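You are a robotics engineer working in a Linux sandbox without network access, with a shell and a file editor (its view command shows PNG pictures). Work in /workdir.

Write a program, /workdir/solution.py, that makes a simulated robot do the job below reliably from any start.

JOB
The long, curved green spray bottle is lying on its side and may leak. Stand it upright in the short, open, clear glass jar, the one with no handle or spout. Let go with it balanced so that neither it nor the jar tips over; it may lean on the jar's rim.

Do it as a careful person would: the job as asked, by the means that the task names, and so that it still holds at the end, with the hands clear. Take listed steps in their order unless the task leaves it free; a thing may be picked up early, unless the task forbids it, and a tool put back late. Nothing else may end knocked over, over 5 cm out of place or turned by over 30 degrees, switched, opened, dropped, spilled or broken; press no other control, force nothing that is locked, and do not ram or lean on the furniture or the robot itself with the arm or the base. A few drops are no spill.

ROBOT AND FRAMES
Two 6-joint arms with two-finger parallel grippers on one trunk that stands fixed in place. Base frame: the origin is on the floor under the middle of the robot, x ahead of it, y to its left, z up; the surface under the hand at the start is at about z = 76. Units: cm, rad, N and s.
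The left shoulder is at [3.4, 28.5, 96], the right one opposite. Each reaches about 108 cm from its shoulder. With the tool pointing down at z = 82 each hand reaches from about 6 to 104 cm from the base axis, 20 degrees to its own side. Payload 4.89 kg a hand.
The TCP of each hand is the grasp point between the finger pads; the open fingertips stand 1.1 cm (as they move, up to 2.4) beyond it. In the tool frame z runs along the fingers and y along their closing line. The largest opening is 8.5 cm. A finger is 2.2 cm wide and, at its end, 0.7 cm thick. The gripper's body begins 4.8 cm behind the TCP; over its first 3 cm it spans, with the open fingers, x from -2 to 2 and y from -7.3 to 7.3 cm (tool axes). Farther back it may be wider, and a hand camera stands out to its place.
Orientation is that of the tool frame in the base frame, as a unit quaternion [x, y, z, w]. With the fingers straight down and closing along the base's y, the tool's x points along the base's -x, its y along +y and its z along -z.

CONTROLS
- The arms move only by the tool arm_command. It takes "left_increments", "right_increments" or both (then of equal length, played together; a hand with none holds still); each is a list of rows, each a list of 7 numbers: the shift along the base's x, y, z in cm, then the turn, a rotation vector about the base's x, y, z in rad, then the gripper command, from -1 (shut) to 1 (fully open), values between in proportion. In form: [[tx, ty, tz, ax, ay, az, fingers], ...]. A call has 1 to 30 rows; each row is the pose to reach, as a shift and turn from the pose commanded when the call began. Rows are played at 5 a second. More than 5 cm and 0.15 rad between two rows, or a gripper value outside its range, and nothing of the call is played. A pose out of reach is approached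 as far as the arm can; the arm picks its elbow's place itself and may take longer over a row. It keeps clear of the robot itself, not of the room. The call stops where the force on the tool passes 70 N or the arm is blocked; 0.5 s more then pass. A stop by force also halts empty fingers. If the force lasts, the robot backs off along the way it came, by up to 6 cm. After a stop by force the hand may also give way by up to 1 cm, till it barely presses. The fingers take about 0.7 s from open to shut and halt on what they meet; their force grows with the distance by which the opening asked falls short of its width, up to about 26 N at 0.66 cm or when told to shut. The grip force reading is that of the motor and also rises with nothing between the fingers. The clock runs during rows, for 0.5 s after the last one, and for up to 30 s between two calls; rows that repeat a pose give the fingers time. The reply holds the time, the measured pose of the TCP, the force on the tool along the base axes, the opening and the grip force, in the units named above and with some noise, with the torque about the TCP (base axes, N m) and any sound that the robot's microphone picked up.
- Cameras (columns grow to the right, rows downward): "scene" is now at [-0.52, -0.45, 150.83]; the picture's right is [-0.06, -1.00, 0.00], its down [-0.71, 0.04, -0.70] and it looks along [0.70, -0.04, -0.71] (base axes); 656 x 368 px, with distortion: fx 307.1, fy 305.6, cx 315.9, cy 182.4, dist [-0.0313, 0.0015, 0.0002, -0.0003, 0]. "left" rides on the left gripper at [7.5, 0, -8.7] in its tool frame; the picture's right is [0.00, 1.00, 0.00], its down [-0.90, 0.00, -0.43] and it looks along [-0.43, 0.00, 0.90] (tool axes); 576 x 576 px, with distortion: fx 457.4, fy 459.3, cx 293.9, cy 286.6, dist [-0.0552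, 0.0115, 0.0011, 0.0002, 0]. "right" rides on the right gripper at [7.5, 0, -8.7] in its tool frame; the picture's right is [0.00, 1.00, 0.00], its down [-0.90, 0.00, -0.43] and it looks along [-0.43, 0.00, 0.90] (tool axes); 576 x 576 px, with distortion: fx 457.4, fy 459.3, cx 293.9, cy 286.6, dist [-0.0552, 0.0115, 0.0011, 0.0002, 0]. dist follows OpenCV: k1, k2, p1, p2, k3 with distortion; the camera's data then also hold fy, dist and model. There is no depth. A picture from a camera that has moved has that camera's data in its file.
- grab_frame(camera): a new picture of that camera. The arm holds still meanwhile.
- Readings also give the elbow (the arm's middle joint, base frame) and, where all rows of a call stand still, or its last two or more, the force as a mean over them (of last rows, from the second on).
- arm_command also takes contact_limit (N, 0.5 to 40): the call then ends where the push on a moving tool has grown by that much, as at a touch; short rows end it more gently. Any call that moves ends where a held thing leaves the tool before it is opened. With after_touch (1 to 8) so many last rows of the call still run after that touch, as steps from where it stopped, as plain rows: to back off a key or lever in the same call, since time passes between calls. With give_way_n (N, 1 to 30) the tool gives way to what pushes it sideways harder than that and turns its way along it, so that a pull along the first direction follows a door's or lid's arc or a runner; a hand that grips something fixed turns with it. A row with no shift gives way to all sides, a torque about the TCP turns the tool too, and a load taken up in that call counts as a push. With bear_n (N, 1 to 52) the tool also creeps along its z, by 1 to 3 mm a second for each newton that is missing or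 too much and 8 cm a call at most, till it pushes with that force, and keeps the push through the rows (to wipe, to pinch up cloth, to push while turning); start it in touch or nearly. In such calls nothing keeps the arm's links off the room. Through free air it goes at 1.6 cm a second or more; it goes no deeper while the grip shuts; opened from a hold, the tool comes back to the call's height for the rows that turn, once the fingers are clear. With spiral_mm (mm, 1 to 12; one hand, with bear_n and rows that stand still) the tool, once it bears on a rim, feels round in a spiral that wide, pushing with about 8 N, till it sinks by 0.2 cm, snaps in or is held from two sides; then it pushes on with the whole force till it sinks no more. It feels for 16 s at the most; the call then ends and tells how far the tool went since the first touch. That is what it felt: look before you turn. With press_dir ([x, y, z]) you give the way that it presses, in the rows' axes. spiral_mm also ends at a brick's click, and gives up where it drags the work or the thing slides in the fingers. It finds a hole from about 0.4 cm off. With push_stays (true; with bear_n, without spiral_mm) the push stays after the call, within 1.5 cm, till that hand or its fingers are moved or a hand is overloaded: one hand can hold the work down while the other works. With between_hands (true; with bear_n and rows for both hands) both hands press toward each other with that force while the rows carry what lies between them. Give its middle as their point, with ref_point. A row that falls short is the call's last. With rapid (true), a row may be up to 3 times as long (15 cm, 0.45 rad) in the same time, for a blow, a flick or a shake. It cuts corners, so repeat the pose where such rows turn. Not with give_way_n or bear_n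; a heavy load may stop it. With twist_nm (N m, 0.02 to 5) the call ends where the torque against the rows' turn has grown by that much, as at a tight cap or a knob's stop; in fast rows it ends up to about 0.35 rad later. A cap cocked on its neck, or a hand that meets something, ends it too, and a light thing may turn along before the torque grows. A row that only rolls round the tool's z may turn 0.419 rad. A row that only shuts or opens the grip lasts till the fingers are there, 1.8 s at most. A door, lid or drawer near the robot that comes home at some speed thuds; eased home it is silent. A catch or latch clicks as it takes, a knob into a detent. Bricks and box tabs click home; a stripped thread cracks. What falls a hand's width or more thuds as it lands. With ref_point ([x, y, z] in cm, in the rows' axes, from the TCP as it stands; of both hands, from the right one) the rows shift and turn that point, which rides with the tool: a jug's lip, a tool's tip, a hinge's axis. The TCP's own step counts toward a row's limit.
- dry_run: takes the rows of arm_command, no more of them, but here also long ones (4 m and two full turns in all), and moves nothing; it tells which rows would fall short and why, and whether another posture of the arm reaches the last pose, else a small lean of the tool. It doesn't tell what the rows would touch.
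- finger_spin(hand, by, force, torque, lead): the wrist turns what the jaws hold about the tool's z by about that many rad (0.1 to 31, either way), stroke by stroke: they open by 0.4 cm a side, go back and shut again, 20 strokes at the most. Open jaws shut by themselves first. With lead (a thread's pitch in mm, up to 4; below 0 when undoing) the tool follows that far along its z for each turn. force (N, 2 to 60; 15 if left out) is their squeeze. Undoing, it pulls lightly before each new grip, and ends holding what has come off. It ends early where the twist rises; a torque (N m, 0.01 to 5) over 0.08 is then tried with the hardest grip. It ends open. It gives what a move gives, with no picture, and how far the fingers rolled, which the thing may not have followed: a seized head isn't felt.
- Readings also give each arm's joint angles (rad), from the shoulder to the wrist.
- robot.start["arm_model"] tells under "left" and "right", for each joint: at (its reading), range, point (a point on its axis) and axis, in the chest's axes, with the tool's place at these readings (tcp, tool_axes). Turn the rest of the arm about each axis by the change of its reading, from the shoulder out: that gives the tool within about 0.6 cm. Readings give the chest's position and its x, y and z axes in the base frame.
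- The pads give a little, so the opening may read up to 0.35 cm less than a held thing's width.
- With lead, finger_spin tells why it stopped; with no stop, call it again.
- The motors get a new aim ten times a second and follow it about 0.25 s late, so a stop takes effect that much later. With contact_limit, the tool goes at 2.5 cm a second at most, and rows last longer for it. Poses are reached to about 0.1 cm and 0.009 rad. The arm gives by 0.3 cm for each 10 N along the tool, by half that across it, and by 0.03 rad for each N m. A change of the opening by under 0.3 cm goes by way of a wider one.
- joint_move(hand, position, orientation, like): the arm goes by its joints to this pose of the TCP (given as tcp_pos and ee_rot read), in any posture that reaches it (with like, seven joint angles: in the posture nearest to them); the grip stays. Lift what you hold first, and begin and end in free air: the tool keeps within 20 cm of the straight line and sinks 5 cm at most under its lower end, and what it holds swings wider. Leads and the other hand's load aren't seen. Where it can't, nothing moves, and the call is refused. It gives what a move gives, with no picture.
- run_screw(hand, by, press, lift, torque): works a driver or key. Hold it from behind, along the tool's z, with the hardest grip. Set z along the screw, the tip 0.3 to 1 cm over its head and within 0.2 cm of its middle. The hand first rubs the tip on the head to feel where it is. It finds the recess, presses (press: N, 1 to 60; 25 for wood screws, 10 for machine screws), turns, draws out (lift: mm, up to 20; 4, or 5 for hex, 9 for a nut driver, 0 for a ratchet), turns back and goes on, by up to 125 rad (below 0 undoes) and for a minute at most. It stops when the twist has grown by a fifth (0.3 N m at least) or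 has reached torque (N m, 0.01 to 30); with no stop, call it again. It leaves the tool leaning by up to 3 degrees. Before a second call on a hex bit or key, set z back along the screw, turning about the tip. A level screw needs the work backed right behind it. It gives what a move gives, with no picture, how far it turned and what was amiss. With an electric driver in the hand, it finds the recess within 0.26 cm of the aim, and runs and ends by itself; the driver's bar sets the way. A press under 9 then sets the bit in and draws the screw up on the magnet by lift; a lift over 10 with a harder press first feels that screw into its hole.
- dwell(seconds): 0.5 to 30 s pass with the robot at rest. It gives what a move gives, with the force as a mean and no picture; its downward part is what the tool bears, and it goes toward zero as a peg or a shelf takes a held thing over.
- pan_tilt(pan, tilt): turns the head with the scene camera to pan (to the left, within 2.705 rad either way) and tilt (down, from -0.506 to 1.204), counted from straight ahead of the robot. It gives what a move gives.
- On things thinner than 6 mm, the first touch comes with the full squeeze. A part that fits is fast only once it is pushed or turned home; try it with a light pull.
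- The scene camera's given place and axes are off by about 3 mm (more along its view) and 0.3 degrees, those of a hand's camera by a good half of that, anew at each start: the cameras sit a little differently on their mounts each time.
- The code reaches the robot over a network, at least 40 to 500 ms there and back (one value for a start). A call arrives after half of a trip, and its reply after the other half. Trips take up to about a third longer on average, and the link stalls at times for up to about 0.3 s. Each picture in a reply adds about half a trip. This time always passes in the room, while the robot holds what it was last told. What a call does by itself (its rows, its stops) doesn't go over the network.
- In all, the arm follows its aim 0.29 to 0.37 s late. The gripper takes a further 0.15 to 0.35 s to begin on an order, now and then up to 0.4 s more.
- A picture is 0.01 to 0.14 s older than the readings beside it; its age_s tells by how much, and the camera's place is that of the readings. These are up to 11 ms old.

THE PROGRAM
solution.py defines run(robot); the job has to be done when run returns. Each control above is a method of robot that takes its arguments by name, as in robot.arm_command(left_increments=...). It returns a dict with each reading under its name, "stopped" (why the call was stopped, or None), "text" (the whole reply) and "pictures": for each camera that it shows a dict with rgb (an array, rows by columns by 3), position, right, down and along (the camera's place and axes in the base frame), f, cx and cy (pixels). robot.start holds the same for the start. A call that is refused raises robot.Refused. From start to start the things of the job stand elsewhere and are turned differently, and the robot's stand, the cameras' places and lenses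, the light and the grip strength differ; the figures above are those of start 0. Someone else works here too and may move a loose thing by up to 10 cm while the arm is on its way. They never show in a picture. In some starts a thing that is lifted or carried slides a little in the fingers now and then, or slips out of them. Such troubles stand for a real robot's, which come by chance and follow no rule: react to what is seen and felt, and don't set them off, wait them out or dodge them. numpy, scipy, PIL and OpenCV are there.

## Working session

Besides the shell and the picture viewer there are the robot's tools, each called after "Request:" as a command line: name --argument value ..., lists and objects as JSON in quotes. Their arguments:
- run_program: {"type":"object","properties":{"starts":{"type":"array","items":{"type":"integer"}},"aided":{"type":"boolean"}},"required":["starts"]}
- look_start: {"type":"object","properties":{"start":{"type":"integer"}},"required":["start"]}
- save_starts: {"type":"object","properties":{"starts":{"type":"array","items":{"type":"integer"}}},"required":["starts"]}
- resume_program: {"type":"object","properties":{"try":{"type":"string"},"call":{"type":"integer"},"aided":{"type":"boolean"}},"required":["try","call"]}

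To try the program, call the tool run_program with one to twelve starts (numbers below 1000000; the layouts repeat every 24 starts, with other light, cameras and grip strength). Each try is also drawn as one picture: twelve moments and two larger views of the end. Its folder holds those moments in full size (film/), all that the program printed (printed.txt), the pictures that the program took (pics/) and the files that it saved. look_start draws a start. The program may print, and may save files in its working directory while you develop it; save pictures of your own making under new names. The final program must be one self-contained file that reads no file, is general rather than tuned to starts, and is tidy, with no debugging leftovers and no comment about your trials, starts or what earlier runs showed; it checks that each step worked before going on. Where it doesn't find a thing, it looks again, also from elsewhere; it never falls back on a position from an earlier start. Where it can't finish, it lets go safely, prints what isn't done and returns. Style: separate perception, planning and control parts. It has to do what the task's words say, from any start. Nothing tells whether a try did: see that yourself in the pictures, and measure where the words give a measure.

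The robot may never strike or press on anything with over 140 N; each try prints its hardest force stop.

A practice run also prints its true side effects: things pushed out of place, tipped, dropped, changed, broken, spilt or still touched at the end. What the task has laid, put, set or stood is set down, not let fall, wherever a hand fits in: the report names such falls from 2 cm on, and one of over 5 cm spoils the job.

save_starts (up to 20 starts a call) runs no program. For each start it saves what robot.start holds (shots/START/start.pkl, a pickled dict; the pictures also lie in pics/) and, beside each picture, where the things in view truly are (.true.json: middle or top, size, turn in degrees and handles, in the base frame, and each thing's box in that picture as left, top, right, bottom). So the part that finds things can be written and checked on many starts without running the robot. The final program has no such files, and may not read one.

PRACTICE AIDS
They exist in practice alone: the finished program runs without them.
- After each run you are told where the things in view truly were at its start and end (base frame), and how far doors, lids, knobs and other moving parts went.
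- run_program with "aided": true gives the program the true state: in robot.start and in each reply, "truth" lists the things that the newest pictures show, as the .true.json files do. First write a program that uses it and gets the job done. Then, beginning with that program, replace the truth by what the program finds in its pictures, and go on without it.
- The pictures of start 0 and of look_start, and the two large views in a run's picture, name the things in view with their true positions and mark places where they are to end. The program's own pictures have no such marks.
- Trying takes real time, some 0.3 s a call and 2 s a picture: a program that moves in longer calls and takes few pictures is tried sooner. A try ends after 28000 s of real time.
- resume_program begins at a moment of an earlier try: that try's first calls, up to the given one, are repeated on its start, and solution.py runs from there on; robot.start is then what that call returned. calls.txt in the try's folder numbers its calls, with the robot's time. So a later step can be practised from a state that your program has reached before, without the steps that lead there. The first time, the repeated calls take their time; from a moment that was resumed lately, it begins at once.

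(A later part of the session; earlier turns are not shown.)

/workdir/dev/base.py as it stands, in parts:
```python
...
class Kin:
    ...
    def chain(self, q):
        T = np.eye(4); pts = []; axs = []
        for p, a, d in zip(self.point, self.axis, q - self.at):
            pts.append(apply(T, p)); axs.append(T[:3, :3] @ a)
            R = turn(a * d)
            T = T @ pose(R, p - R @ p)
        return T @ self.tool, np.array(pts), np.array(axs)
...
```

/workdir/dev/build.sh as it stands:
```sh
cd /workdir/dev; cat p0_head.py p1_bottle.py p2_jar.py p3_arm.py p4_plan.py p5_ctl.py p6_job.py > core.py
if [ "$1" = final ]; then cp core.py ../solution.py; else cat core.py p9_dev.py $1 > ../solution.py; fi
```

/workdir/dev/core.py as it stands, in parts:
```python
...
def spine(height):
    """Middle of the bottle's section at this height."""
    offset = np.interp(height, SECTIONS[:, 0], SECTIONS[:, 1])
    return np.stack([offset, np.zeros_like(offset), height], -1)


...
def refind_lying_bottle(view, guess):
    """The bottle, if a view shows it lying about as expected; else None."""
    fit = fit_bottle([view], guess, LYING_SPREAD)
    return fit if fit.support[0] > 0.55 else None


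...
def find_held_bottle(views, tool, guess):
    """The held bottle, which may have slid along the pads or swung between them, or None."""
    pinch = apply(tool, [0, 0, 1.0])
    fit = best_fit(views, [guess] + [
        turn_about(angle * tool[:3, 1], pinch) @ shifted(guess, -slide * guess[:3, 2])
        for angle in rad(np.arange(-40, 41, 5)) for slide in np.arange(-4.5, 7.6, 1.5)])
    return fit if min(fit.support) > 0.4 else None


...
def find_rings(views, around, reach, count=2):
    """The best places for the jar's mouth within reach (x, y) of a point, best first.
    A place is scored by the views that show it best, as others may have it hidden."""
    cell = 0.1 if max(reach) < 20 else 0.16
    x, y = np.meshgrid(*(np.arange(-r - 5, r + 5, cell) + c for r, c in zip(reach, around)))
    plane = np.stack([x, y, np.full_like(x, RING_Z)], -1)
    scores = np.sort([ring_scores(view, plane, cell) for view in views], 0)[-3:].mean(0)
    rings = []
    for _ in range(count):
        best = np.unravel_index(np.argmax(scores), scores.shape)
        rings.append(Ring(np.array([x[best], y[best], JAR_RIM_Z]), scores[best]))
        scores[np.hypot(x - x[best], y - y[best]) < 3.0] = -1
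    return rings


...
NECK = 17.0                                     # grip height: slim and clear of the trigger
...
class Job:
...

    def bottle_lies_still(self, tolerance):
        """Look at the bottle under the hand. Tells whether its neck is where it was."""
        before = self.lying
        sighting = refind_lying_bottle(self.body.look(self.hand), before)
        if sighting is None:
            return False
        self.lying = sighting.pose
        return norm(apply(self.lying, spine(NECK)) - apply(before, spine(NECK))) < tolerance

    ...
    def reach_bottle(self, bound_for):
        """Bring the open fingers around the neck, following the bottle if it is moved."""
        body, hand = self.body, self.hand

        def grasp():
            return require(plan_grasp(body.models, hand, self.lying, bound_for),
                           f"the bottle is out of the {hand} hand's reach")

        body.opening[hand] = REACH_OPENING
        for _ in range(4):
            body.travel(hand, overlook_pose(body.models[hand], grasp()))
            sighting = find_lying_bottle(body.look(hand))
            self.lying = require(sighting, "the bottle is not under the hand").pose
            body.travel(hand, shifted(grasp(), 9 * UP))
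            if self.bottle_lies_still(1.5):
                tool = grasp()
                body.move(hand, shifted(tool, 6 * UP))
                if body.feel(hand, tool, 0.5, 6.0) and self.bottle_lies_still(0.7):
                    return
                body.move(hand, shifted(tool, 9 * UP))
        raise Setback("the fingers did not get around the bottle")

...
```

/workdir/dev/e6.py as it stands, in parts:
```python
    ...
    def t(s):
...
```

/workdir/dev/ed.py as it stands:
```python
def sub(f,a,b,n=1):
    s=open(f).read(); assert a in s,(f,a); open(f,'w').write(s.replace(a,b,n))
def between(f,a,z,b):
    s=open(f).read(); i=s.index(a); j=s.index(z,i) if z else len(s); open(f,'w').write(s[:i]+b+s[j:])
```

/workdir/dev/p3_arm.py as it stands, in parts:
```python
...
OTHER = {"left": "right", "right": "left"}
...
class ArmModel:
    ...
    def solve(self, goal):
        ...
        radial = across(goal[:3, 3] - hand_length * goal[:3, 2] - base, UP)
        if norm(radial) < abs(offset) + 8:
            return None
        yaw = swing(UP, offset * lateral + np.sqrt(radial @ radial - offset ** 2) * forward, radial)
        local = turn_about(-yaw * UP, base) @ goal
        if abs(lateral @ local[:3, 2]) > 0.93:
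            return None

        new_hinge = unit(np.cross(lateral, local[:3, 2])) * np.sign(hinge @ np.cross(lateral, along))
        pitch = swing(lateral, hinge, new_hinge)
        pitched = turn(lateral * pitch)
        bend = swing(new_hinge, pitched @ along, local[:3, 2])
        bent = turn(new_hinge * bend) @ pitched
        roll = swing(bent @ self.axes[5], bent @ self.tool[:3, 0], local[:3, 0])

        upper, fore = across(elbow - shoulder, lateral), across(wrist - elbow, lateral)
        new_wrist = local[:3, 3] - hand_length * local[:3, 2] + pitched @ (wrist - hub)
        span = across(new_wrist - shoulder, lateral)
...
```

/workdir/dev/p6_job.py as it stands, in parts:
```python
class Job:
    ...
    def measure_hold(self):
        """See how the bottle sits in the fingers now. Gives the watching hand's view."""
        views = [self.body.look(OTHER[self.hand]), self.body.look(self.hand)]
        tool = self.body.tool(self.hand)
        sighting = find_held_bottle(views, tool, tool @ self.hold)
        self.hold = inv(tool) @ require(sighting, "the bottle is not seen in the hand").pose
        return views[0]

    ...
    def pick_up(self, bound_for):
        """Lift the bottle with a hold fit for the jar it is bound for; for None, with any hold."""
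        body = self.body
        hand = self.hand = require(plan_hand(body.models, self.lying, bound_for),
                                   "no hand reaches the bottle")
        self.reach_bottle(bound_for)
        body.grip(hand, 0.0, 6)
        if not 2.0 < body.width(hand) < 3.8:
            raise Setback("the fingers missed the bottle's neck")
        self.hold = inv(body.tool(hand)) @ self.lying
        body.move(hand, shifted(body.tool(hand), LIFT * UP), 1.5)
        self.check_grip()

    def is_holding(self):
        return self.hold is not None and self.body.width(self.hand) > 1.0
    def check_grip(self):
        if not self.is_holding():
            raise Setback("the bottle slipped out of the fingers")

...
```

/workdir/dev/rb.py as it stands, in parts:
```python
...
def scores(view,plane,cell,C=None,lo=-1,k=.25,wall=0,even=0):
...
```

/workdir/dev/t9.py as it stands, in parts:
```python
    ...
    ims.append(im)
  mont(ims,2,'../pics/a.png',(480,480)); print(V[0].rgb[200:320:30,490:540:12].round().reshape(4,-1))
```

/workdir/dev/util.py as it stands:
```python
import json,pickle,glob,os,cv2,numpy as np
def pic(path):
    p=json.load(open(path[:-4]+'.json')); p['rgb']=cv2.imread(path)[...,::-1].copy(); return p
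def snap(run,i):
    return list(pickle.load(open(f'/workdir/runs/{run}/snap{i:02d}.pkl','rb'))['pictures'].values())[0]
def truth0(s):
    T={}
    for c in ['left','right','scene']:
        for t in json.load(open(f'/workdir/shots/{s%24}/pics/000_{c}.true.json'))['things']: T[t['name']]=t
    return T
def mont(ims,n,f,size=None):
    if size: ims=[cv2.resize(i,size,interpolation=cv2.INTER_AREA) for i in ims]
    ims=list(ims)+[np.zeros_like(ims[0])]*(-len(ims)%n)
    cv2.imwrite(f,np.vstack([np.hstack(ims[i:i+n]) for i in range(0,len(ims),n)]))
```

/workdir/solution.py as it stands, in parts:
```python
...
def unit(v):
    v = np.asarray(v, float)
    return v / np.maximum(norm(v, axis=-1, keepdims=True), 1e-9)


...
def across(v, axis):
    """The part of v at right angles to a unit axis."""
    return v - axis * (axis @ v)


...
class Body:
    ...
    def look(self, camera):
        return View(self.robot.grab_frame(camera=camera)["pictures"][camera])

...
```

View /workdir/pics/a.png

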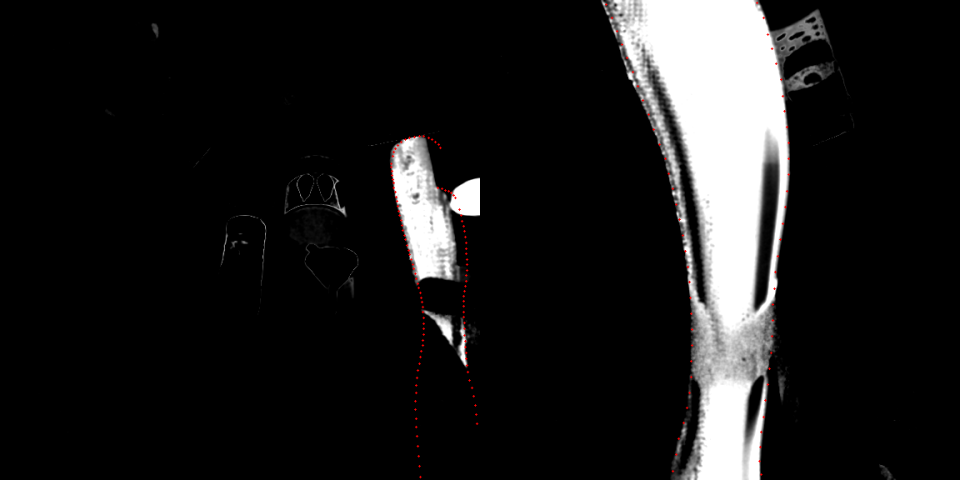

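```bash
cd /workdir/dev && python - <<'E'
from ed import *
sub('p1_bottle.py',"return fit if min(fit.support) > 0.4 else None","return fit if min(fit.support) > 0.3 and np.mean(fit.support) > 0.5 else None")
sub('p1_bottle.py',"return fit if fit.support[0] > 0.55 else None","return fit if fit.support[0] > 0.5 else None")
sub('p6_job.py',"self.bottle_lies_still(0.7)","self.bottle_lies_still()")
sub('p6_job.py',"self.bottle_lies_still(1.5)","self.bottle_lies_still()")
sub('p6_job.py',"def bottle_lies_still(self, tolerance):","def bottle_lies_still(self):")
sub('p6_job.py',"spine(NECK))) < tolerance","spine(NECK))) < 1.3")
sub('p2_jar.py',"""    rings = []
""","""    scores[np.any(np.abs(plane[..., :2] - around[:2]) > reach, -1)] = -1
    rings = []
""")
E
sh build.sh; python -m pyflakes core.py 2>&1 | head; awk 'length>100{print FILENAME": "FNR": "length}' core.py; wc -l core.py; python - <<'E'
import re,ast
s=open('/workdir/dev/core.py').read(); t=ast.parse(s)
names=set()
for n in ast.walk(t):
    if isinstance(n,(ast.FunctionDef,ast.ClassDef)): names.add(n.name)
for n in t.body:
    if isinstance(n,ast.Assign):
        for x in ast.walk(n.targets[0]):
            if isinstance(x,ast.Name): names.add(x.id)
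print([n for n in names if len(re.findall(r'\b'+n+r'\b',s))<2])
E
grep -n "chain" core.py
```

```text
python3.13: No module named pyflakes
core.py: 436: 101
1062 core.py
['run']
10:from itertools import chain
464:        chain = [shoulder, shoulder + across(elbow - shoulder, lateral), elbow, wrist, hinge, hub,
467:               for a, b, radius in zip(chain, chain[1:], (6.5, 7.5, 5.5, 6.5, 6.5, 5.0))]
836:        views = chain(self.head_views(), chain.from_iterable(self.survey()))
```

```bash
cd /workdir/dev && python - <<'E'
from ed import *
sub('p3_arm.py',"""        chain = [shoulder, shoulder + across(elbow - shoulder, lateral), elbow, wrist, hinge, hub,
                 flange]""","""        bends = [shoulder, shoulder + across(elbow - shoulder, lateral), elbow, wrist, hinge, hub,
                 flange]""")
sub('p3_arm.py',"zip(chain, chain[1:],","zip(bends, bends[1:],")
sub('p3_arm.py',"""        new_hinge = unit(np.cross(lateral, local[:3, 2])) * np.sign(hinge @ np.cross(lateral, along))
""","""        sense = np.sign(hinge @ np.cross(lateral, along))
        new_hinge = sense * unit(np.cross(lateral, local[:3, 2]))
""")
sub('p6_job.py',"""        views = [self.body.look(OTHER[self.hand]), self.body.look(self.hand)]
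""","""        self.check_grip()
        views = [self.body.look(OTHER[self.hand]), self.body.look(self.hand)]
""")
E
sh build.sh; python sim.py "range(24)"; sh build.sh final; cp ../solution.py final_v1.py; tail -25 ../solution.py
```

```text
Counter({'r': 24})
        """End whatever a setback has left half done."""
        if self.hand is not None:
            if self.is_holding():
                self.lay_back()
            self.let_go()
            self.body.park()


def run(robot):
    job = Job(robot)

    def succeeds(step):
        try:
            step()
        except (Setback, robot.Refused) as problem:
            print(f"Setback: {problem}")
            return False
        return True

    if any(succeeds(job.attempt) for _ in range(ATTEMPTS)):
        print("Done: the bottle stands in the jar.")
    else:
        print("Not done: the bottle does not stand in the jar.")
        if not any(succeeds(job.free_hand) for _ in range(3)):
            print("Not done: the hand is not clear of the bottle.")
```

Request:
run_program --starts '[120,121,122,123,124,125,126,127,128,129,130,131]'

```text
start 120: the program ran to its end; ended at 96 s after 44 calls; force stops 0; side effects: none; picture: runs/021_start120/film.png
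truly, at the start (base frame, cm): spray bottle middle [61.4, 5.6, 77.8], turned 175.0 degrees; glass jar middle [105.4, -9.2, 81.6], turned -90.0 degrees; spray trigger middle [70.5, 7.1, 77.4], turned to -0.0 degrees (shut 0.0, open 16.0)
truly, at the end (base frame, cm): spray bottle middle [105.6, -9.0, 92.8], turned -153.0 degrees; glass jar middle [105.4, -9.2, 81.6], turned -90.0 degrees; twist lid middle [104.4, 2.5, 101.3], turned -60.0 degrees; spray trigger middle [106.0, -6.6, 101.7], turned to -0.0 degrees (shut 0.0, open 16.0); reducer body middle [84.7, -8.8, 78.3], turned -90.0 degrees; worn sealing ring middle [84.2, -17.8, 76.9], turned -90.0 degrees; reducer cover middle [84.6, -17.9, 76.6], turned -90.0 degrees; valve housing middle [95.7, -13.5, 79.3], turned -90.0 degrees; juice bottle middle [104.4, 2.5, 88.8], turned -60.0 degrees; sheet of squared paper middle [90.2, -13.4, 76.0], its own corners [[79.9, 3.1, 76.0], [79.9, -29.9, 76.0], [100.5, -29.9, 76.0], [100.5, 3.1, 76.0]], 100% lying open; spinner handle middle [83.5, -24.4, 77.2], turned 100.0 degrees; small socket middle [91.7, -23.1, 76.6], turned 100.0 degrees; worn diaphragm middle [89.7, 0.1, 76.1], turned -90.0 degrees; small ratchet reverse lever middle [93.8, -27.6, 77.4], turned to 25.0 degrees (shut -25.0, open 25.0); nut middle [95.5, -2.5, 76.4], turned -90.0 degrees; flat screwdriver middle [97.6, -22.0, 77.1], turned 48.0 degrees
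truly, parts that move: spray trigger turns from 0 (shut) to 16 (open) degrees: -0 at the start, -0 to -0 on the way, -0 at the end; blender box lid turns from 0 (shut) to 150 (open) degrees: -0 at the start, -0 to -0 on the way, -0 at the end; small ratchet reverse lever turns from -25 (shut) to 25 (open) degrees: 25 at the start, 25 to 25 on the way, 25 at the end; small ratchet release button slides from 0 (shut) to 3 (open) mm: -0 at the start, -0 to -0 on the way, -0 at the end; champagne glass box lid turns from 0 (shut) to 150 (open) degrees: -0 at the start, -0 to -0 on the way, -0 at the end
Done: the bottle stands in the jar.

start 121: the program ran to its end; ended at 163 s after 66 calls; force stops 0; side effects: none; picture: runs/021_start121/film.png
truly, at the start (base frame, cm): spray bottle middle [52.2, 16.2, 77.8], turned -22.0 degrees; glass jar middle [100.4, 0.8, 81.6], turned -90.0 degrees; spinner handle middle [78.5, -14.4, 77.2], turned 100.0 degrees; worn sealing ring middle [79.2, -7.8, 76.9], turned -90.0 degrees; reducer cover middle [79.6, -7.9, 76.6], turned -90.0 degrees; reducer body middle [79.7, 1.2, 78.3], turned -90.0 degrees; long spline bit middle [76.8, -32.2, 77.4], turned -102.0 degrees; spray trigger middle [43.0, 17.4, 77.4], turned to -0.0 degrees (shut 0.0, open 16.0)
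truly, at the end (base frame, cm): spray bottle middle [100.6, 1.0, 92.8], turned -123.0 degrees; glass jar middle [100.4, 0.8, 81.6], turned -90.0 degrees; twist lid middle [99.4, 12.5, 101.3], turned -60.0 degrees; spray trigger middle [101.0, 3.4, 101.7], turned to -0.0 degrees (shut 0.0, open 16.0); reducer body middle [79.7, 1.2, 78.3], turned -90.0 degrees; worn sealing ring middle [79.2, -7.8, 76.9], turned -90.0 degrees; reducer cover middle [79.6, -7.9, 76.6], turned -90.0 degrees; valve housing middle [90.7, -3.5, 79.3], turned -90.0 degrees; juice bottle middle [99.4, 12.5, 88.8], turned -60.0 degrees; sheet of squared paper middle [85.2, -3.4, 76.0], its own corners [[74.9, 13.1, 76.0], [74.9, -19.9, 76.0], [95.5, -19.9, 76.0], [95.5, 13.1, 76.0]], 100% lying open; spinner handle middle [78.5, -14.4, 77.2], turned 100.0 degrees; tar flake middle [86.8, -10.1, 76.1], turned -90.0 degrees; small socket middle [86.7, -13.1, 76.6], turned 100.0 degrees; worn diaphragm middle [84.7, 10.1, 76.1], turned -90.0 degrees; nut middle [90.5, 7.5, 76.4], turned -90.0 degrees; small ratchet reverse lever middle [88.8, -17.6, 77.4], turned to 25.0 degrees (shut -25.0, open 25.0)
truly, parts that move: spray trigger turns from 0 (shut) to 16 (open) degrees: -0 at the start, -0 to -0 on the way, -0 at the end; blender box lid turns from 0 (shut) to 150 (open) degrees: -0 at the start, -0 to -0 on the way, -0 at the end; small ratchet reverse lever turns from -25 (shut) to 25 (open) degrees: 25 at the start, 25 to 25 on the way, 25 at the end; small ratchet release button slides from 0 (shut) to 3 (open) mm: -0 at the start, -0 to -0 on the way, -0 at the end; champagne glass box lid turns from 0 (shut) to 150 (open) degrees: -0 at the start, -0 to -0 on the way, -0 at the end
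Setback: the right arm was stopped in row 9 (right hand): the held thing left the tool; the commanded pose is now the measured one
Done: the bottle stands in the jar.

start 122: the program ran to its end; ended at 97 s after 47 calls; force stops 0; side effects: none; picture: runs/021_start122/film.png
truly, at the start (base frame, cm): spray bottle middle [46.6, 10.2, 77.8], turned 179.0 degrees; glass jar middle [97.2, -7.9, 81.7], turned -19.0 degrees; spinner handle middle [68.5, -19.4, 77.2], turned 100.0 degrees; spray trigger middle [55.5, 12.4, 77.4], turned to -0.0 degrees (shut 0.0, open 16.0); worn sealing ring middle [69.2, -12.8, 76.9], turned -90.0 degrees; reducer cover middle [69.6, -12.9, 76.6], turned -90.0 degrees; reducer body middle [69.7, -3.8, 78.3], turned -90.0 degrees; twist lid middle [89.4, 7.5, 101.3], turned -60.0 degrees; small ratchet middle [74.9, -24.6, 77.1], turned -164.0 degrees; small socket middle [76.7, -18.1, 76.6], turned 100.0 degrees; big ratchet middle [76.3, -29.4, 77.8], turned 177.0 degrees; long spline bit middle [66.8, -37.2, 77.4], turned -102.0 degrees; sheet of squared paper middle [75.2, -8.4, 76.0], its own corners [[64.9, 8.1, 76.0], [64.9, -24.9, 76.0], [85.5, -24.9, 76.0], [85.5, 8.1, 76.0]], 100% lying open; tar flake middle [76.8, -15.1, 76.1], turned -90.0 degrees; long spline bit middle [68.3, -37.5, 77.4], turned -102.0 degrees; small ratchet reverse lever middle [78.8, -22.6, 77.4], turned to 25.0 degrees (shut -25.0, open 25.0)
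truly, at the end (base frame, cm): spray bottle middle [97.2, -10.0, 93.0], turned 97.0 degrees; glass jar middle [97.1, -8.3, 81.7], turned -19.0 degrees; twist lid middle [89.4, 7.5, 101.3], turned -60.0 degrees; spray trigger middle [97.7, -9.9, 102.2], turned to -0.0 degrees (shut 0.0, open 16.0); blender box lid middle [96.5, -32.8, 105.1], turned to -0.0 degrees (shut 0.0, open 150.0); juice bottle middle [89.4, 7.5, 88.8], turned -60.0 degrees; valve housing middle [80.7, -8.5, 79.3], turned -90.0 degrees; reducer body middle [69.7, -3.8, 78.3], turned -90.0 degrees; water bottle cap middle [110.2, 11.4, 102.3], turned -90.0 degrees; worn sealing ring middle [69.2, -12.8, 76.9], turned -90.0 degrees; tar flake middle [75.0, -13.8, 76.1], turned -90.0 degrees; reducer cover middle [69.6, -12.9, 76.6], turned -90.0 degrees; small socket middle [76.7, -18.1, 76.6], turned 100.0 degrees; tar flake middle [76.8, -15.1, 76.1], turned -90.0 degrees; sheet of squared paper middle [75.2, -8.4, 76.0], its own corners [[64.9, 8.1, 76.0], [64.9, -24.9, 76.0], [85.5, -24.9, 76.0], [85.5, 8.1, 76.0]], 100% lying open; flat screwdriver middle [82.6, -17.0, 77.1], turned 48.0 degrees
truly, parts that move: spray trigger turns from 0 (shut) to 16 (open) degrees: -0 at the start, -0 to -0 on the way, -0 at the end; small ratchet reverse lever turns from -25 (shut) to 25 (open) degrees: 25 at the start, 25 to 25 on the way, 25 at the end; blender box lid turns from 0 (shut) to 150 (open) degrees: -0 at the start, -0 to -0 on the way, -0 at the end; champagne glass box lid turns from 0 (shut) to 150 (open) degrees: -0 at the start, -0 to -0 on the way, -0 at the end; small ratchet release button slides from 0 (shut) to 3 (open) mm: -0 at the start, -0 to -0 on the way, -0 at the end
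Done: the bottle stands in the jar.

start 123: the program ran to its end; ended at 141 s after 62 calls; force stops 0; side effects: none; picture: runs/021_start123/film.png
truly, at the start (base frame, cm): spray bottle middle [44.4, -16.2, 77.8], turned -80.0 degrees; glass jar middle [95.4, -4.2, 81.6], turned -90.0 degrees; long spline bit middle [71.8, -37.2, 77.4], turned -102.0 degrees; long spline bit middle [73.3, -37.5, 77.4], turned -102.0 degrees; long hex bit middle [74.8, -37.7, 77.4], turned -102.0 degrees; spinner handle middle [73.5, -19.4, 77.2], turned 100.0 degrees; long hex bit middle [76.4, -38.1, 77.4], turned -102.0 degrees
truly, at the end (base frame, cm): spray bottle middle [95.4, -4.0, 92.8], turned -137.0 degrees; glass jar middle [95.4, -4.2, 81.6], turned -90.0 degrees; twist lid middle [94.4, 7.5, 101.3], turned -60.0 degrees; spray trigger middle [95.8, -1.7, 101.7], turned to -0.0 degrees (shut 0.0, open 16.0); reducer body middle [74.7, -3.8, 78.3], turned -90.0 degrees; worn sealing ring middle [74.2, -12.8, 76.9], turned -90.0 degrees; reducer cover middle [74.6, -12.9, 76.6], turned -90.0 degrees; juice bottle middle [94.4, 7.5, 88.8], turned -60.0 degrees; valve housing middle [85.7, -8.5, 79.3], turned -90.0 degrees; spinner handle middle [73.5, -19.4, 77.2], turned 100.0 degrees; sheet of squared paper middle [80.2, -8.4, 76.0], its own corners [[69.9, 8.1, 76.0], [69.9, -24.9, 76.0], [90.5, -24.9, 76.0], [90.5, 8.1, 76.0]], 100% lying open; tar flake middle [81.8, -15.1, 76.1], turned -90.0 degrees; small socket middle [81.7, -18.1, 76.6], turned 100.0 degrees; worn diaphragm middle [79.7, 5.1, 76.1], turned -90.0 degrees; small ratchet reverse lever middle [83.8, -22.6, 77.4], turned to 25.0 degrees (shut -25.0, open 25.0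); small ratchet middle [79.9, -24.6, 77.1], turned -164.0 degrees
truly, parts that move: blender box lid turns from 0 (shut) to 150 (open) degrees: -0 at the start, -0 to -0 on the way, -0 at the end; small ratchet reverse lever turns from -25 (shut) to 25 (open) degrees: 25 at the start, 25 to 25 on the way, 25 at the end; small ratchet release button slides from 0 (shut) to 3 (open) mm: -0 at the start, -0 to -0 on the way, -0 at the end; spray trigger turns from 0 (shut) to 16 (open) degrees: -0 at the start, -0 to -0 on the way, -0 at the end; champagne glass box lid turns from 0 (shut) to 150 (open) degrees: -0 at the start, -0 to -0 on the way, -0 at the end
Setback: the right arm was stopped in row 9 (right hand): the held thing left the tool; the commanded pose is now the measured one
Done: the bottle stands in the jar.

start 124: the program ran to its end; ended at 101 s after 44 calls; force stops 0; side effects: none; picture: runs/021_start124/film.png
truly, at the start (base frame, cm): spray bottle middle [39.7, -15.1, 77.8], turned -79.0 degrees; glass jar middle [95.4, -9.2, 81.6], turned -90.0 degrees; spray trigger middle [35.7, -6.8, 77.4], turned to -0.0 degrees (shut 0.0, open 16.0)
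truly, at the end (base frame, cm): spray bottle middle [95.3, -9.0, 92.8], turned -123.0 degrees; glass jar middle [95.4, -9.2, 81.6], turned -90.0 degrees; twist lid middle [94.3, 2.6, 101.3], turned -60.0 degrees; spray trigger middle [95.7, -6.6, 101.7], turned to -0.0 degrees (shut 0.0, open 16.0); reducer body middle [74.7, -8.8, 78.3], turned -90.0 degrees; worn sealing ring middle [74.2, -17.8, 76.9], turned -90.0 degrees; reducer cover middle [74.6, -17.9, 76.6], turned -90.0 degrees; valve housing middle [85.7, -13.5, 79.3], turned -90.0 degrees; sheet of squared paper middle [80.2, -13.4, 76.0], its own corners [[69.9, 3.1, 76.0], [69.9, -29.9, 76.0], [90.5, -29.9, 76.0], [90.5, 3.1, 76.0]], 100% lying open; spinner handle middle [73.5, -24.4, 77.2], turned 100.0 degrees; juice bottle middle [94.3, 2.6, 88.8], turned -60.0 degrees; tar flake middle [81.8, -20.1, 76.1], turned -90.0 degrees; small socket middle [81.7, -23.1, 76.6], turned 100.0 degrees; worn diaphragm middle [79.7, 0.1, 76.1], turned -90.0 degrees; nut middle [85.5, -2.5, 76.4], turned -90.0 degrees; diaphragm plate middle [85.5, -2.5, 76.1], turned -90.0 degrees
truly, parts that move: spray trigger turns from 0 (shut) to 16 (open) degrees: -0 at the start, -0 to -0 on the way, -0 at the end; blender box lid turns from 0 (shut) to 150 (open) degrees: -0 at the start, -0 to -0 on the way, -0 at the end; small ratchet reverse lever turns from -25 (shut) to 25 (open) degrees: 25 at the start, 25 to 25 on the way, 25 at the end; small ratchet release button slides from 0 (shut) to 3 (open) mm: -0 at the start, -0 to -0 on the way, -0 at the end; champagne glass box lid turns from 0 (shut) to 150 (open) degrees: -0 at the start, -0 to -0 on the way, -0 at the end
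Done: the bottle stands in the jar.

start 125: the program ran to its end; ended at 107 s after 52 calls; force stops 0; side effects: none; picture: runs/021_start125/film.png
truly, at the start (base frame, cm): spray bottle middle [40.8, 13.4, 77.8], turned 28.0 degrees; glass jar middle [91.8, -19.5, 81.6], turned 175.0 degrees; spinner handle middle [63.5, -34.4, 77.2], turned 100.0 degrees; worn sealing ring middle [64.2, -27.8, 76.9], turned -90.0 degrees; reducer cover middle [64.6, -27.9, 76.6], turned -90.0 degrees; reducer body middle [64.7, -18.8, 78.3], turned -90.0 degrees; sheet of squared paper middle [70.2, -23.4, 76.0], its own corners [[59.9, -6.9, 76.0], [59.9, -39.9, 76.0], [80.5, -39.9, 76.0], [80.5, -6.9, 76.0]], 100% lying open; small socket middle [71.7, -33.1, 76.6], turned 100.0 degrees; small ratchet middle [69.9, -39.6, 77.1], turned -164.0 degrees; tar flake middle [71.8, -30.1, 76.1], turned -90.0 degrees; twist lid middle [84.3, -7.5, 101.3], turned -60.0 degrees; valve housing middle [75.7, -23.5, 79.3], turned -90.0 degrees; big ratchet middle [71.3, -44.4, 77.8], turned 177.0 degrees; small ratchet reverse lever middle [73.8, -37.6, 77.4], turned to 25.0 degrees (shut -25.0, open 25.0); worn diaphragm middle [69.7, -9.9, 76.1], turned -90.0 degrees; small ratchet release button middle [75.4, -37.3, 77.5], slid to -0.0 (shut 0.0, open 0.3)
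truly, at the end (base frame, cm): spray bottle middle [91.8, -19.5, 92.9], turned 82.0 degrees; glass jar middle [91.8, -19.5, 81.6], turned 175.0 degrees; twist lid middle [84.3, -7.5, 101.3], turned -60.0 degrees; spray trigger middle [92.2, -17.5, 101.9], turned to -0.0 degrees (shut 0.0, open 16.0); juice bottle middle [84.3, -7.5, 88.8], turned -60.0 degrees; valve housing middle [75.7, -23.5, 79.3], turned -90.0 degrees; reducer body middle [64.7, -18.8, 78.3], turned -90.0 degrees; water bottle cap middle [105.2, -3.6, 102.3], turned -90.0 degrees; blender box lid middle [91.5, -47.8, 105.1], turned to -0.0 degrees (shut 0.0, open 150.0); worn sealing ring middle [64.2, -27.8, 76.9], turned -90.0 degrees; sheet of squared paper middle [70.2, -23.4, 76.0], its own corners [[59.9, -6.9, 76.0], [59.9, -39.9, 76.0], [80.5, -39.9, 76.0], [80.5, -6.9, 76.0]], 100% lying open; reducer cover middle [64.6, -27.9, 76.6], turned -90.0 degrees; tar flake middle [71.8, -30.1, 76.1], turned -90.0 degrees; flat screwdriver middle [77.6, -32.0, 77.1], turned 48.0 degrees; small socket middle [71.7, -33.1, 76.6], turned 100.0 degrees; spinner handle middle [63.5, -34.4, 77.2], turned 100.0 degrees
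truly, parts that move: small ratchet reverse lever turns from -25 (shut) to 25 (open) degrees: 25 at the start, 25 to 25 on the way, 25 at the end; small ratchet release button slides from 0 (shut) to 3 (open) mm: -0 at the start, -0 to -0 on the way, -0 at the end; dial turns from 0 (shut) to 355 (open) degrees: 0 at the start, 0 to 0 on the way, 0 at the end; champagne glass box lid turns from 0 (shut) to 150 (open) degrees: -0 at the start, -0 to -0 on the way, -0 at the end; blender box lid turns from 0 (shut) to 150 (open) degrees: -0 at the start, -0 to -0 on the way, -0 at the end; ultrasonic bath power button slides from 0 (shut) to 2 (open) mm: -0 at the start, -0 to -0 on the way, -0 at the end; spray trigger turns from 0 (shut) to 16 (open) degrees: -0 at the start, -0 to -0 on the way, -0 at the end
Done: the bottle stands in the jar.

start 126: the program ran to its end; ended at 98 s after 44 calls; force stops 0; side effects: none; picture: runs/021_start126/film.png
truly, at the start (base frame, cm): spray bottle middle [54.8, -9.1, 77.8], turned 68.0 degrees; glass jar middle [100.4, -4.2, 81.6], turned -90.0 degrees; spray trigger middle [53.6, -18.3, 77.4], turned to -0.0 degrees (shut 0.0, open 16.0)
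truly, at the end (base frame, cm): spray bottle middle [100.3, -3.9, 92.8], turned -138.0 degrees; glass jar middle [100.4, -4.2, 81.6], turned -90.0 degrees; twist lid middle [99.3, 7.6, 101.3], turned -60.0 degrees; spray trigger middle [100.3, -1.5, 101.7], turned to -0.0 degrees (shut 0.0, open 16.0); reducer body middle [79.7, -3.8, 78.3], turned -90.0 degrees; worn sealing ring middle [79.2, -12.8, 76.9], turned -90.0 degrees; reducer cover middle [79.6, -12.9, 76.6], turned -90.0 degrees; valve housing middle [90.7, -8.5, 79.3], turned -90.0 degrees; sheet of squared paper middle [85.2, -8.4, 76.0], its own corners [[74.9, 8.1, 76.0], [74.9, -24.9, 76.0], [95.5, -24.9, 76.0], [95.5, 8.1, 76.0]], 100% lying open; juice bottle middle [99.3, 7.6, 88.8], turned -60.0 degrees; spinner handle middle [78.5, -19.4, 77.2], turned 100.0 degrees; small socket middle [86.7, -18.1, 76.6], turned 100.0 degrees; worn diaphragm middle [84.7, 5.1, 76.1], turned -90.0 degrees; nut middle [90.5, 2.5, 76.4], turned -90.0 degrees; small ratchet reverse lever middle [88.9, -22.6, 77.4], turned to 25.0 degrees (shut -25.0, open 25.0); flat screwdriver middle [92.6, -17.0, 77.1], turned 48.0 degrees
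truly, parts that move: spray trigger turns from 0 (shut) to 16 (open) degrees: -0 at the start, -0 to -0 on the way, -0 at the end; blender box lid turns from 0 (shut) to 150 (open) degrees: -0 at the start, -0 to -0 on the way, -0 at the end; small ratchet reverse lever turns from -25 (shut) to 25 (open) degrees: 25 at the start, 25 to 25 on the way, 25 at the end; small ratchet release button slides from 0 (shut) to 3 (open) mm: -0 at the start, -0 to -0 on the way, -0 at the end; champagne glass box lid turns from 0 (shut) to 150 (open) degrees: -0 at the start, -0 to -0 on the way, -0 at the end
Done: the bottle stands in the jar.

start 127: the program ran to its end; ended at 234 s after 83 calls; force stops 0; side effects: none; picture: runs/021_start127/film.png
truly, at the start (base frame, cm): spray bottle middle [57.7, -8.5, 77.8], turned 108.0 degrees; glass jar middle [100.4, -4.2, 81.6], turned -90.0 degrees; long spline bit middle [76.8, -37.2, 77.4], turned -102.0 degrees; long spline bit middle [78.3, -37.5, 77.4], turned -102.0 degrees; long hex bit middle [79.8, -37.7, 77.4], turned -102.0 degrees; long hex bit middle [81.4, -38.1, 77.4], turned -102.0 degrees; spray trigger middle [62.8, -16.3, 77.4], turned to -0.0 degrees (shut 0.0, open 16.0); spinner handle middle [78.5, -19.4, 77.2], turned 100.0 degrees; long star bit middle [85.1, -38.9, 77.4], turned -102.0 degrees; big ratchet middle [86.3, -29.4, 77.8], turned 177.0 degrees; long star bit middle [86.7, -39.2, 77.4], turned -102.0 degrees; bit case middle [85.6, -38.4, 77.0], turned -102.0 degrees; bit case catch middle [80.6, -55.5, 78.5], turned to -0.0 degrees (shut 0.0, open 25.0); bit case lid middle [83.1, -49.8, 77.2], turned to 180.0 degrees (shut 0.0, open 180.0); small ratchet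 middle [84.9, -24.6, 77.1], turned -164.0 degrees; short hex bit middle [88.1, -41.9, 77.4], turned -102.0 degrees
truly, at the end (base frame, cm): spray bottle middle [100.3, -3.9, 92.8], turned 138.0 degrees; glass jar middle [100.4, -4.2, 81.6], turned -90.0 degrees; twist lid middle [99.4, 7.5, 101.3], turned -60.0 degrees; spray trigger middle [100.5, -1.6, 101.7], turned to -0.0 degrees (shut 0.0, open 16.0); reducer body middle [79.7, -3.8, 78.3], turned -90.0 degrees; worn sealing ring middle [79.2, -12.8, 76.9], turned -90.0 degrees; reducer cover middle [79.6, -12.9, 76.6], turned -90.0 degrees; valve housing middle [90.7, -8.5, 79.3], turned -90.0 degrees; sheet of squared paper middle [85.2, -8.4, 76.0], its own corners [[74.9, 8.1, 76.0], [74.9, -24.9, 76.0], [95.5, -24.9, 76.0], [95.5, 8.1, 76.0]], 100% lying open; spinner handle middle [78.5, -19.4, 77.2], turned 100.0 degrees; juice bottle middle [99.4, 7.5, 88.8], turned -60.0 degrees; tar flake middle [86.8, -15.1, 76.1], turned -90.0 degrees; small socket middle [86.7, -18.1, 76.6], turned 100.0 degrees; worn diaphragm middle [84.7, 5.1, 76.1], turned -90.0 degrees; nut middle [90.5, 2.5, 76.4], turned -90.0 degrees; small ratchet reverse lever middle [88.8, -22.6, 77.4], turned to 25.0 degrees (shut -25.0, open 25.0)
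truly, parts that move: spray trigger turns from 0 (shut) to 16 (open) degrees: -0 at the start, -0 to -0 on the way, -0 at the end; bit case catch turns from 0 (shut) to 25 (open) degrees: -0 at the start, -0 to -0 on the way, -0 at the end; bit case lid turns from 0 (shut) to 180 (open) degrees: 180 at the start, 180 to 180 on the way, 180 at the end; blender box lid turns from 0 (shut) to 150 (open) degrees: -0 at the start, -0 to -0 on the way, -0 at the end; small ratchet reverse lever turns from -25 (shut) to 25 (open) degrees: 25 at the start, 25 to 25 on the way, 25 at the end; small ratchet release button slides from 0 (shut) to 3 (open) mm: -0 at the start, -0 to -0 on the way, -0 at the end; champagne glass box lid turns from 0 (shut) to 150 (open) degrees: -0 at the start, -0 to -0 on the way, -0 at the end
Setback: the right arm was stopped in row 9 (right hand): the held thing left the tool; the commanded pose is now the measured one
Setback: the right arm was stopped in row 9 (right hand): the held thing left the tool; the commanded pose is now the measured one
Done: the bottle stands in the jar.

start 128: the program ran to its end; ended at 93 s after 45 calls; force stops 0; side effects: none; picture: runs/021_start128/film.png
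truly, at the start (base frame, cm): spray bottle middle [43.0, 19.9, 77.8], turned 91.0 degrees; glass jar middle [95.4, -4.2, 81.6], turned -90.0 degrees; washing tray middle [74.0, 56.0, 80.5], turned -88.0 degrees; spinner handle middle [73.5, -19.4, 77.2], turned 100.0 degrees; worn sealing ring middle [74.2, -12.8, 76.9], turned -90.0 degrees; jar lid middle [78.0, 30.0, 76.7], turned -90.0 degrees; reducer cover middle [74.6, -12.9, 76.6], turned -90.0 degrees; reducer body middle [74.7, -3.8, 78.3], turned -90.0 degrees; spray trigger middle [45.5, 11.0, 77.4], turned to -0.0 degrees (shut 0.0, open 16.0)
truly, at the end (base frame, cm): spray bottle middle [95.3, -3.9, 92.8], turned 150.0 degrees; glass jar middle [95.4, -4.2, 81.6], turned -90.0 degrees; twist lid middle [94.3, 7.6, 101.3], turned -60.0 degrees; spray trigger middle [95.4, -1.5, 101.7], turned to -0.0 degrees (shut 0.0, open 16.0); reducer body middle [74.7, -3.8, 78.3], turned -90.0 degrees; worn sealing ring middle [74.2, -12.8, 76.9], turned -90.0 degrees; reducer cover middle [74.6, -12.9, 76.6], turned -90.0 degrees; valve housing middle [85.7, -8.5, 79.3], turned -90.0 degrees; sheet of squared paper middle [80.2, -8.4, 76.0], its own corners [[69.9, 8.1, 76.0], [69.9, -24.9, 76.0], [90.5, -24.9, 76.0], [90.5, 8.1, 76.0]], 100% lying open; spinner handle middle [73.5, -19.4, 77.2], turned 100.0 degrees; juice bottle middle [94.3, 7.6, 88.8], turned -60.0 degrees; small socket middle [81.7, -18.1, 76.6], turned 100.0 degrees; worn diaphragm middle [79.7, 5.1, 76.1], turned -90.0 degrees; nut middle [85.5, 2.5, 76.4], turned -90.0 degrees; small ratchet reverse lever middle [83.9, -22.6, 77.4], turned to 25.0 degrees (shut -25.0, open 25.0); flat screwdriver middle [87.6, -17.0, 77.1],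 turned 48.0 degrees
truly, parts that move: spray trigger turns from 0 (shut) to 16 (open) degrees: -0 at the start, -0 to -0 on the way, -0 at the end; blender box lid turns from 0 (shut) to 150 (open) degrees: -0 at the start, -0 to -0 on the way, -0 at the end; small ratchet reverse lever turns from -25 (shut) to 25 (open) degrees: 25 at the start, 25 to 25 on the way, 25 at the end; small ratchet release button slides from 0 (shut) to 3 (open) mm: -0 at the start, -0 to -0 on the way, -0 at the end; champagne glass box lid turns from 0 (shut) to 150 (open) degrees: -0 at the start, -0 to -0 on the way, -0 at the end
Done: the bottle stands in the jar.

start 129: the program ran to its end; ended at 103 s after 45 calls; force stops 0; side effects: none; picture: runs/021_start129/film.png
truly, at the start (base frame, cm): spray bottle middle [64.1, 19.6, 77.8], turned -68.0 degrees; glass jar middle [100.4, -4.2, 81.6], turned -90.0 degrees; spray trigger middle [58.6, 27.0, 77.4], turned to -0.0 degrees (shut 0.0, open 16.0)
truly, at the end (base frame, cm): spray bottle middle [100.4, -3.9, 92.8], turned -151.0 degrees; glass jar middle [100.4, -4.2, 81.6], turned -90.0 degrees; twist lid middle [99.3, 7.6, 101.3], turned -60.0 degrees; spray trigger middle [100.4, -1.5, 101.7], turned to -0.0 degrees (shut 0.0, open 16.0); reducer body middle [79.7, -3.8, 78.3], turned -90.0 degrees; worn sealing ring middle [79.2, -12.8, 76.9], turned -90.0 degrees; reducer cover middle [79.6, -12.9, 76.6], turned -90.0 degrees; valve housing middle [90.7, -8.5, 79.3], turned -90.0 degrees; sheet of squared paper middle [85.2, -8.4, 76.0], its own corners [[74.9, 8.1, 76.0], [74.9, -24.9, 76.0], [95.5, -24.9, 76.0], [95.5, 8.1, 76.0]], 100% lying open; spinner handle middle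 [78.5, -19.4, 77.2], turned 100.0 degrees; tar flake middle [86.8, -15.1, 76.1], turned -90.0 degrees; small socket middle [86.7, -18.1, 76.6], turned 100.0 degrees; juice bottle middle [99.3, 7.6, 88.8], turned -60.0 degrees; worn diaphragm middle [84.7, 5.1, 76.1], turned -90.0 degrees; small ratchet reverse lever middle [88.9, -22.6, 77.4], turned to 25.0 degrees (shut -25.0, open 25.0); small ratchet middle [84.9, -24.6, 77.1], turned -164.0 degrees
truly, parts that move: spray trigger turns from 0 (shut) to 16 (open) degrees: -0 at the start, -0 to -0 on the way, -0 at the end; blender box lid turns from 0 (shut) to 150 (open) degrees: -0 at the start, -0 to -0 on the way, -0 at the end; small ratchet reverse lever turns from -25 (shut) to 25 (open) degrees: 25 at the start, 25 to 25 on the way, 25 at the end; small ratchet release button slides from 0 (shut) to 3 (open) mm: -0 at the start, -0 to -0 on the way, -0 at the end; champagne glass box lid turns from 0 (shut) to 150 (open) degrees: -0 at the start, -0 to -0 on the way, -0 at the end
Done: the bottle stands in the jar.

start 130: the program ran to its end; ended at 107 s after 41 calls; force stops 0; side effects: none; picture: runs/021_start130/film.png
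truly, at the start (base frame, cm): spray bottle middle [56.5, -4.5, 77.8], turned -81.0 degrees; glass jar middle [100.4, 0.8, 81.6], turned -90.0 degrees; spray trigger middle [52.8, 3.9, 77.4], turned to -0.0 degrees (shut 0.0, open 16.0)
truly, at the end (base frame, cm): spray bottle middle [100.3, 1.1, 92.8], turned -120.0 degrees; glass jar middle [100.4, 0.8, 81.6], turned -90.0 degrees; twist lid middle [99.3, 12.6, 101.3], turned -60.0 degrees; spray trigger middle [100.6, 3.4, 101.7], turned to -0.0 degrees (shut 0.0, open 16.0); reducer body middle [79.7, 1.2, 78.3], turned -90.0 degrees; worn sealing ring middle [79.2, -7.8, 76.9], turned -90.0 degrees; reducer cover middle [79.6, -7.9, 76.6], turned -90.0 degrees; valve housing middle [90.7, -3.5, 79.3], turned -90.0 degrees; sheet of squared paper middle [85.2, -3.4, 76.0], its own corners [[74.9, 13.1, 76.0], [74.9, -19.9, 76.0], [95.5, -19.9, 76.0], [95.5, 13.1, 76.0]], 100% lying open; spinner handle middle [78.5, -14.4, 77.2], turned 100.0 degrees; juice bottle middle [99.3, 12.6, 88.8], turned -60.0 degrees; tar flake middle [86.8, -10.1, 76.1], turned -90.0 degrees; small socket middle [86.7, -13.1, 76.6], turned 100.0 degrees; worn diaphragm middle [84.7, 10.1, 76.1], turned -90.0 degrees; nut middle [90.5, 7.5, 76.4], turned -90.0 degrees; small ratchet reverse lever middle [88.9, -17.6, 77.4], turned to 25.0 degrees (shut -25.0, open 25.0)
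truly, parts that move: spray trigger turns from 0 (shut) to 16 (open) degrees: -0 at the start, -0 to -0 on the way, -0 at the end; blender box lid turns from 0 (shut) to 150 (open) degrees: -0 at the start, -0 to -0 on the way, -0 at the end; small ratchet reverse lever turns from -25 (shut) to 25 (open) degrees: 25 at the start, 25 to 25 on the way, 25 at the end; small ratchet release button slides from 0 (shut) to 3 (open) mm: -0 at the start, -0 to -0 on the way, -0 at the end; champagne glass box lid turns from 0 (shut) to 150 (open) degrees: -0 at the start, -0 to -0 on the way, -0 at the end
Done: the bottle stands in the jar.

start 131: the program ran to its end; ended at 161 s after 68 calls; force stops 0; side effects: none; picture: runs/021_start131/film.png
truly, at the start (base frame, cm): spray bottle middle [52.4, 21.6, 77.8], turned 80.0 degrees; glass jar middle [95.4, -4.2, 81.6], turned -90.0 degrees; spinner handle middle [73.5, -19.4, 77.2], turned 100.0 degrees; worn sealing ring middle [74.2, -12.8, 76.9], turned -90.0 degrees; reducer cover middle [74.6, -12.9, 76.6], turned -90.0 degrees
truly, at the end (base frame, cm): spray bottle middle [95.5, -3.5, 93.0], turned -74.0 degrees; glass jar middle [95.4, -4.2, 81.6], turned -90.0 degrees; twist lid middle [94.3, 7.6, 101.3], turned -60.0 degrees; spray trigger middle [96.3, -4.8, 102.1], turned to -0.0 degrees (shut 0.0, open 16.0); reducer body middle [74.7, -3.8, 78.3], turned -90.0 degrees; juice bottle middle [94.3, 7.6, 88.8], turned -60.0 degrees; worn sealing ring middle [74.2, -12.8, 76.9], turned -90.0 degrees; reducer cover middle [74.6, -12.9, 76.6], turned -90.0 degrees; valve housing middle [85.7, -8.5, 79.3], turned -90.0 degrees; sheet of squared paper middle [80.2, -8.4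, 76.0], its own corners [[69.9, 8.1, 76.0], [69.9, -24.9, 76.0], [90.5, -24.9, 76.0], [90.5, 8.1, 76.0]], 100% lying open; spinner handle middle [73.5, -19.4, 77.2], turned 100.0 degrees; worn diaphragm middle [79.7, 5.1, 76.1], turned -90.0 degrees; tar flake middle [81.8, -15.1, 76.1], turned -90.0 degrees; nut middle [85.5, 2.5, 76.4], turned -90.0 degrees; small socket middle [81.7, -18.1, 76.6], turned 100.0 degrees; diaphragm plate middle [85.5, 2.5, 76.1], turned -90.0 degrees
truly, parts that move: blender box lid turns from 0 (shut) to 150 (open) degrees: -0 at the start, -0 to -0 on the way, -0 at the end; small ratchet reverse lever turns from -25 (shut) to 25 (open) degrees: 25 at the start, 25 to 25 on the way, 25 at the end; small ratchet release button slides from 0 (shut) to 3 (open) mm: -0 at the start, -0 to -0 on the way, -0 at the end; spray trigger turns from 0 (shut) to 16 (open) degrees: -0 at the start, -0 to -0 on the way, -0 at the end; champagne glass box lid turns from 0 (shut) to 150 (open) degrees: -0 at the start, -0 to -0 on the way, -0 at the end
Setback: the right arm was stopped in row 9 (right hand): the held thing left the tool; the commanded pose is now the measured one
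Done: the bottle stands in the jar.
```

```bash
cd /workdir/dev; cat > ends.py <<'E'
import sys,glob,cv2
from util import *
ims=[]
for d in sorted(glob.glob(f'../runs/{sys.argv[1]}_*')):
    f=sorted(glob.glob(d+'/pics/*left.png'))[-1]; im=cv2.imread(f); cv2.putText(im,d.split('start')[1],(8,45),0,1.5,(0,255,255),3); ims.append(im)
mont(ims,4,'../pics/a.png',(300,300))
E
python ends.py 021
```

```text
(no output)
```

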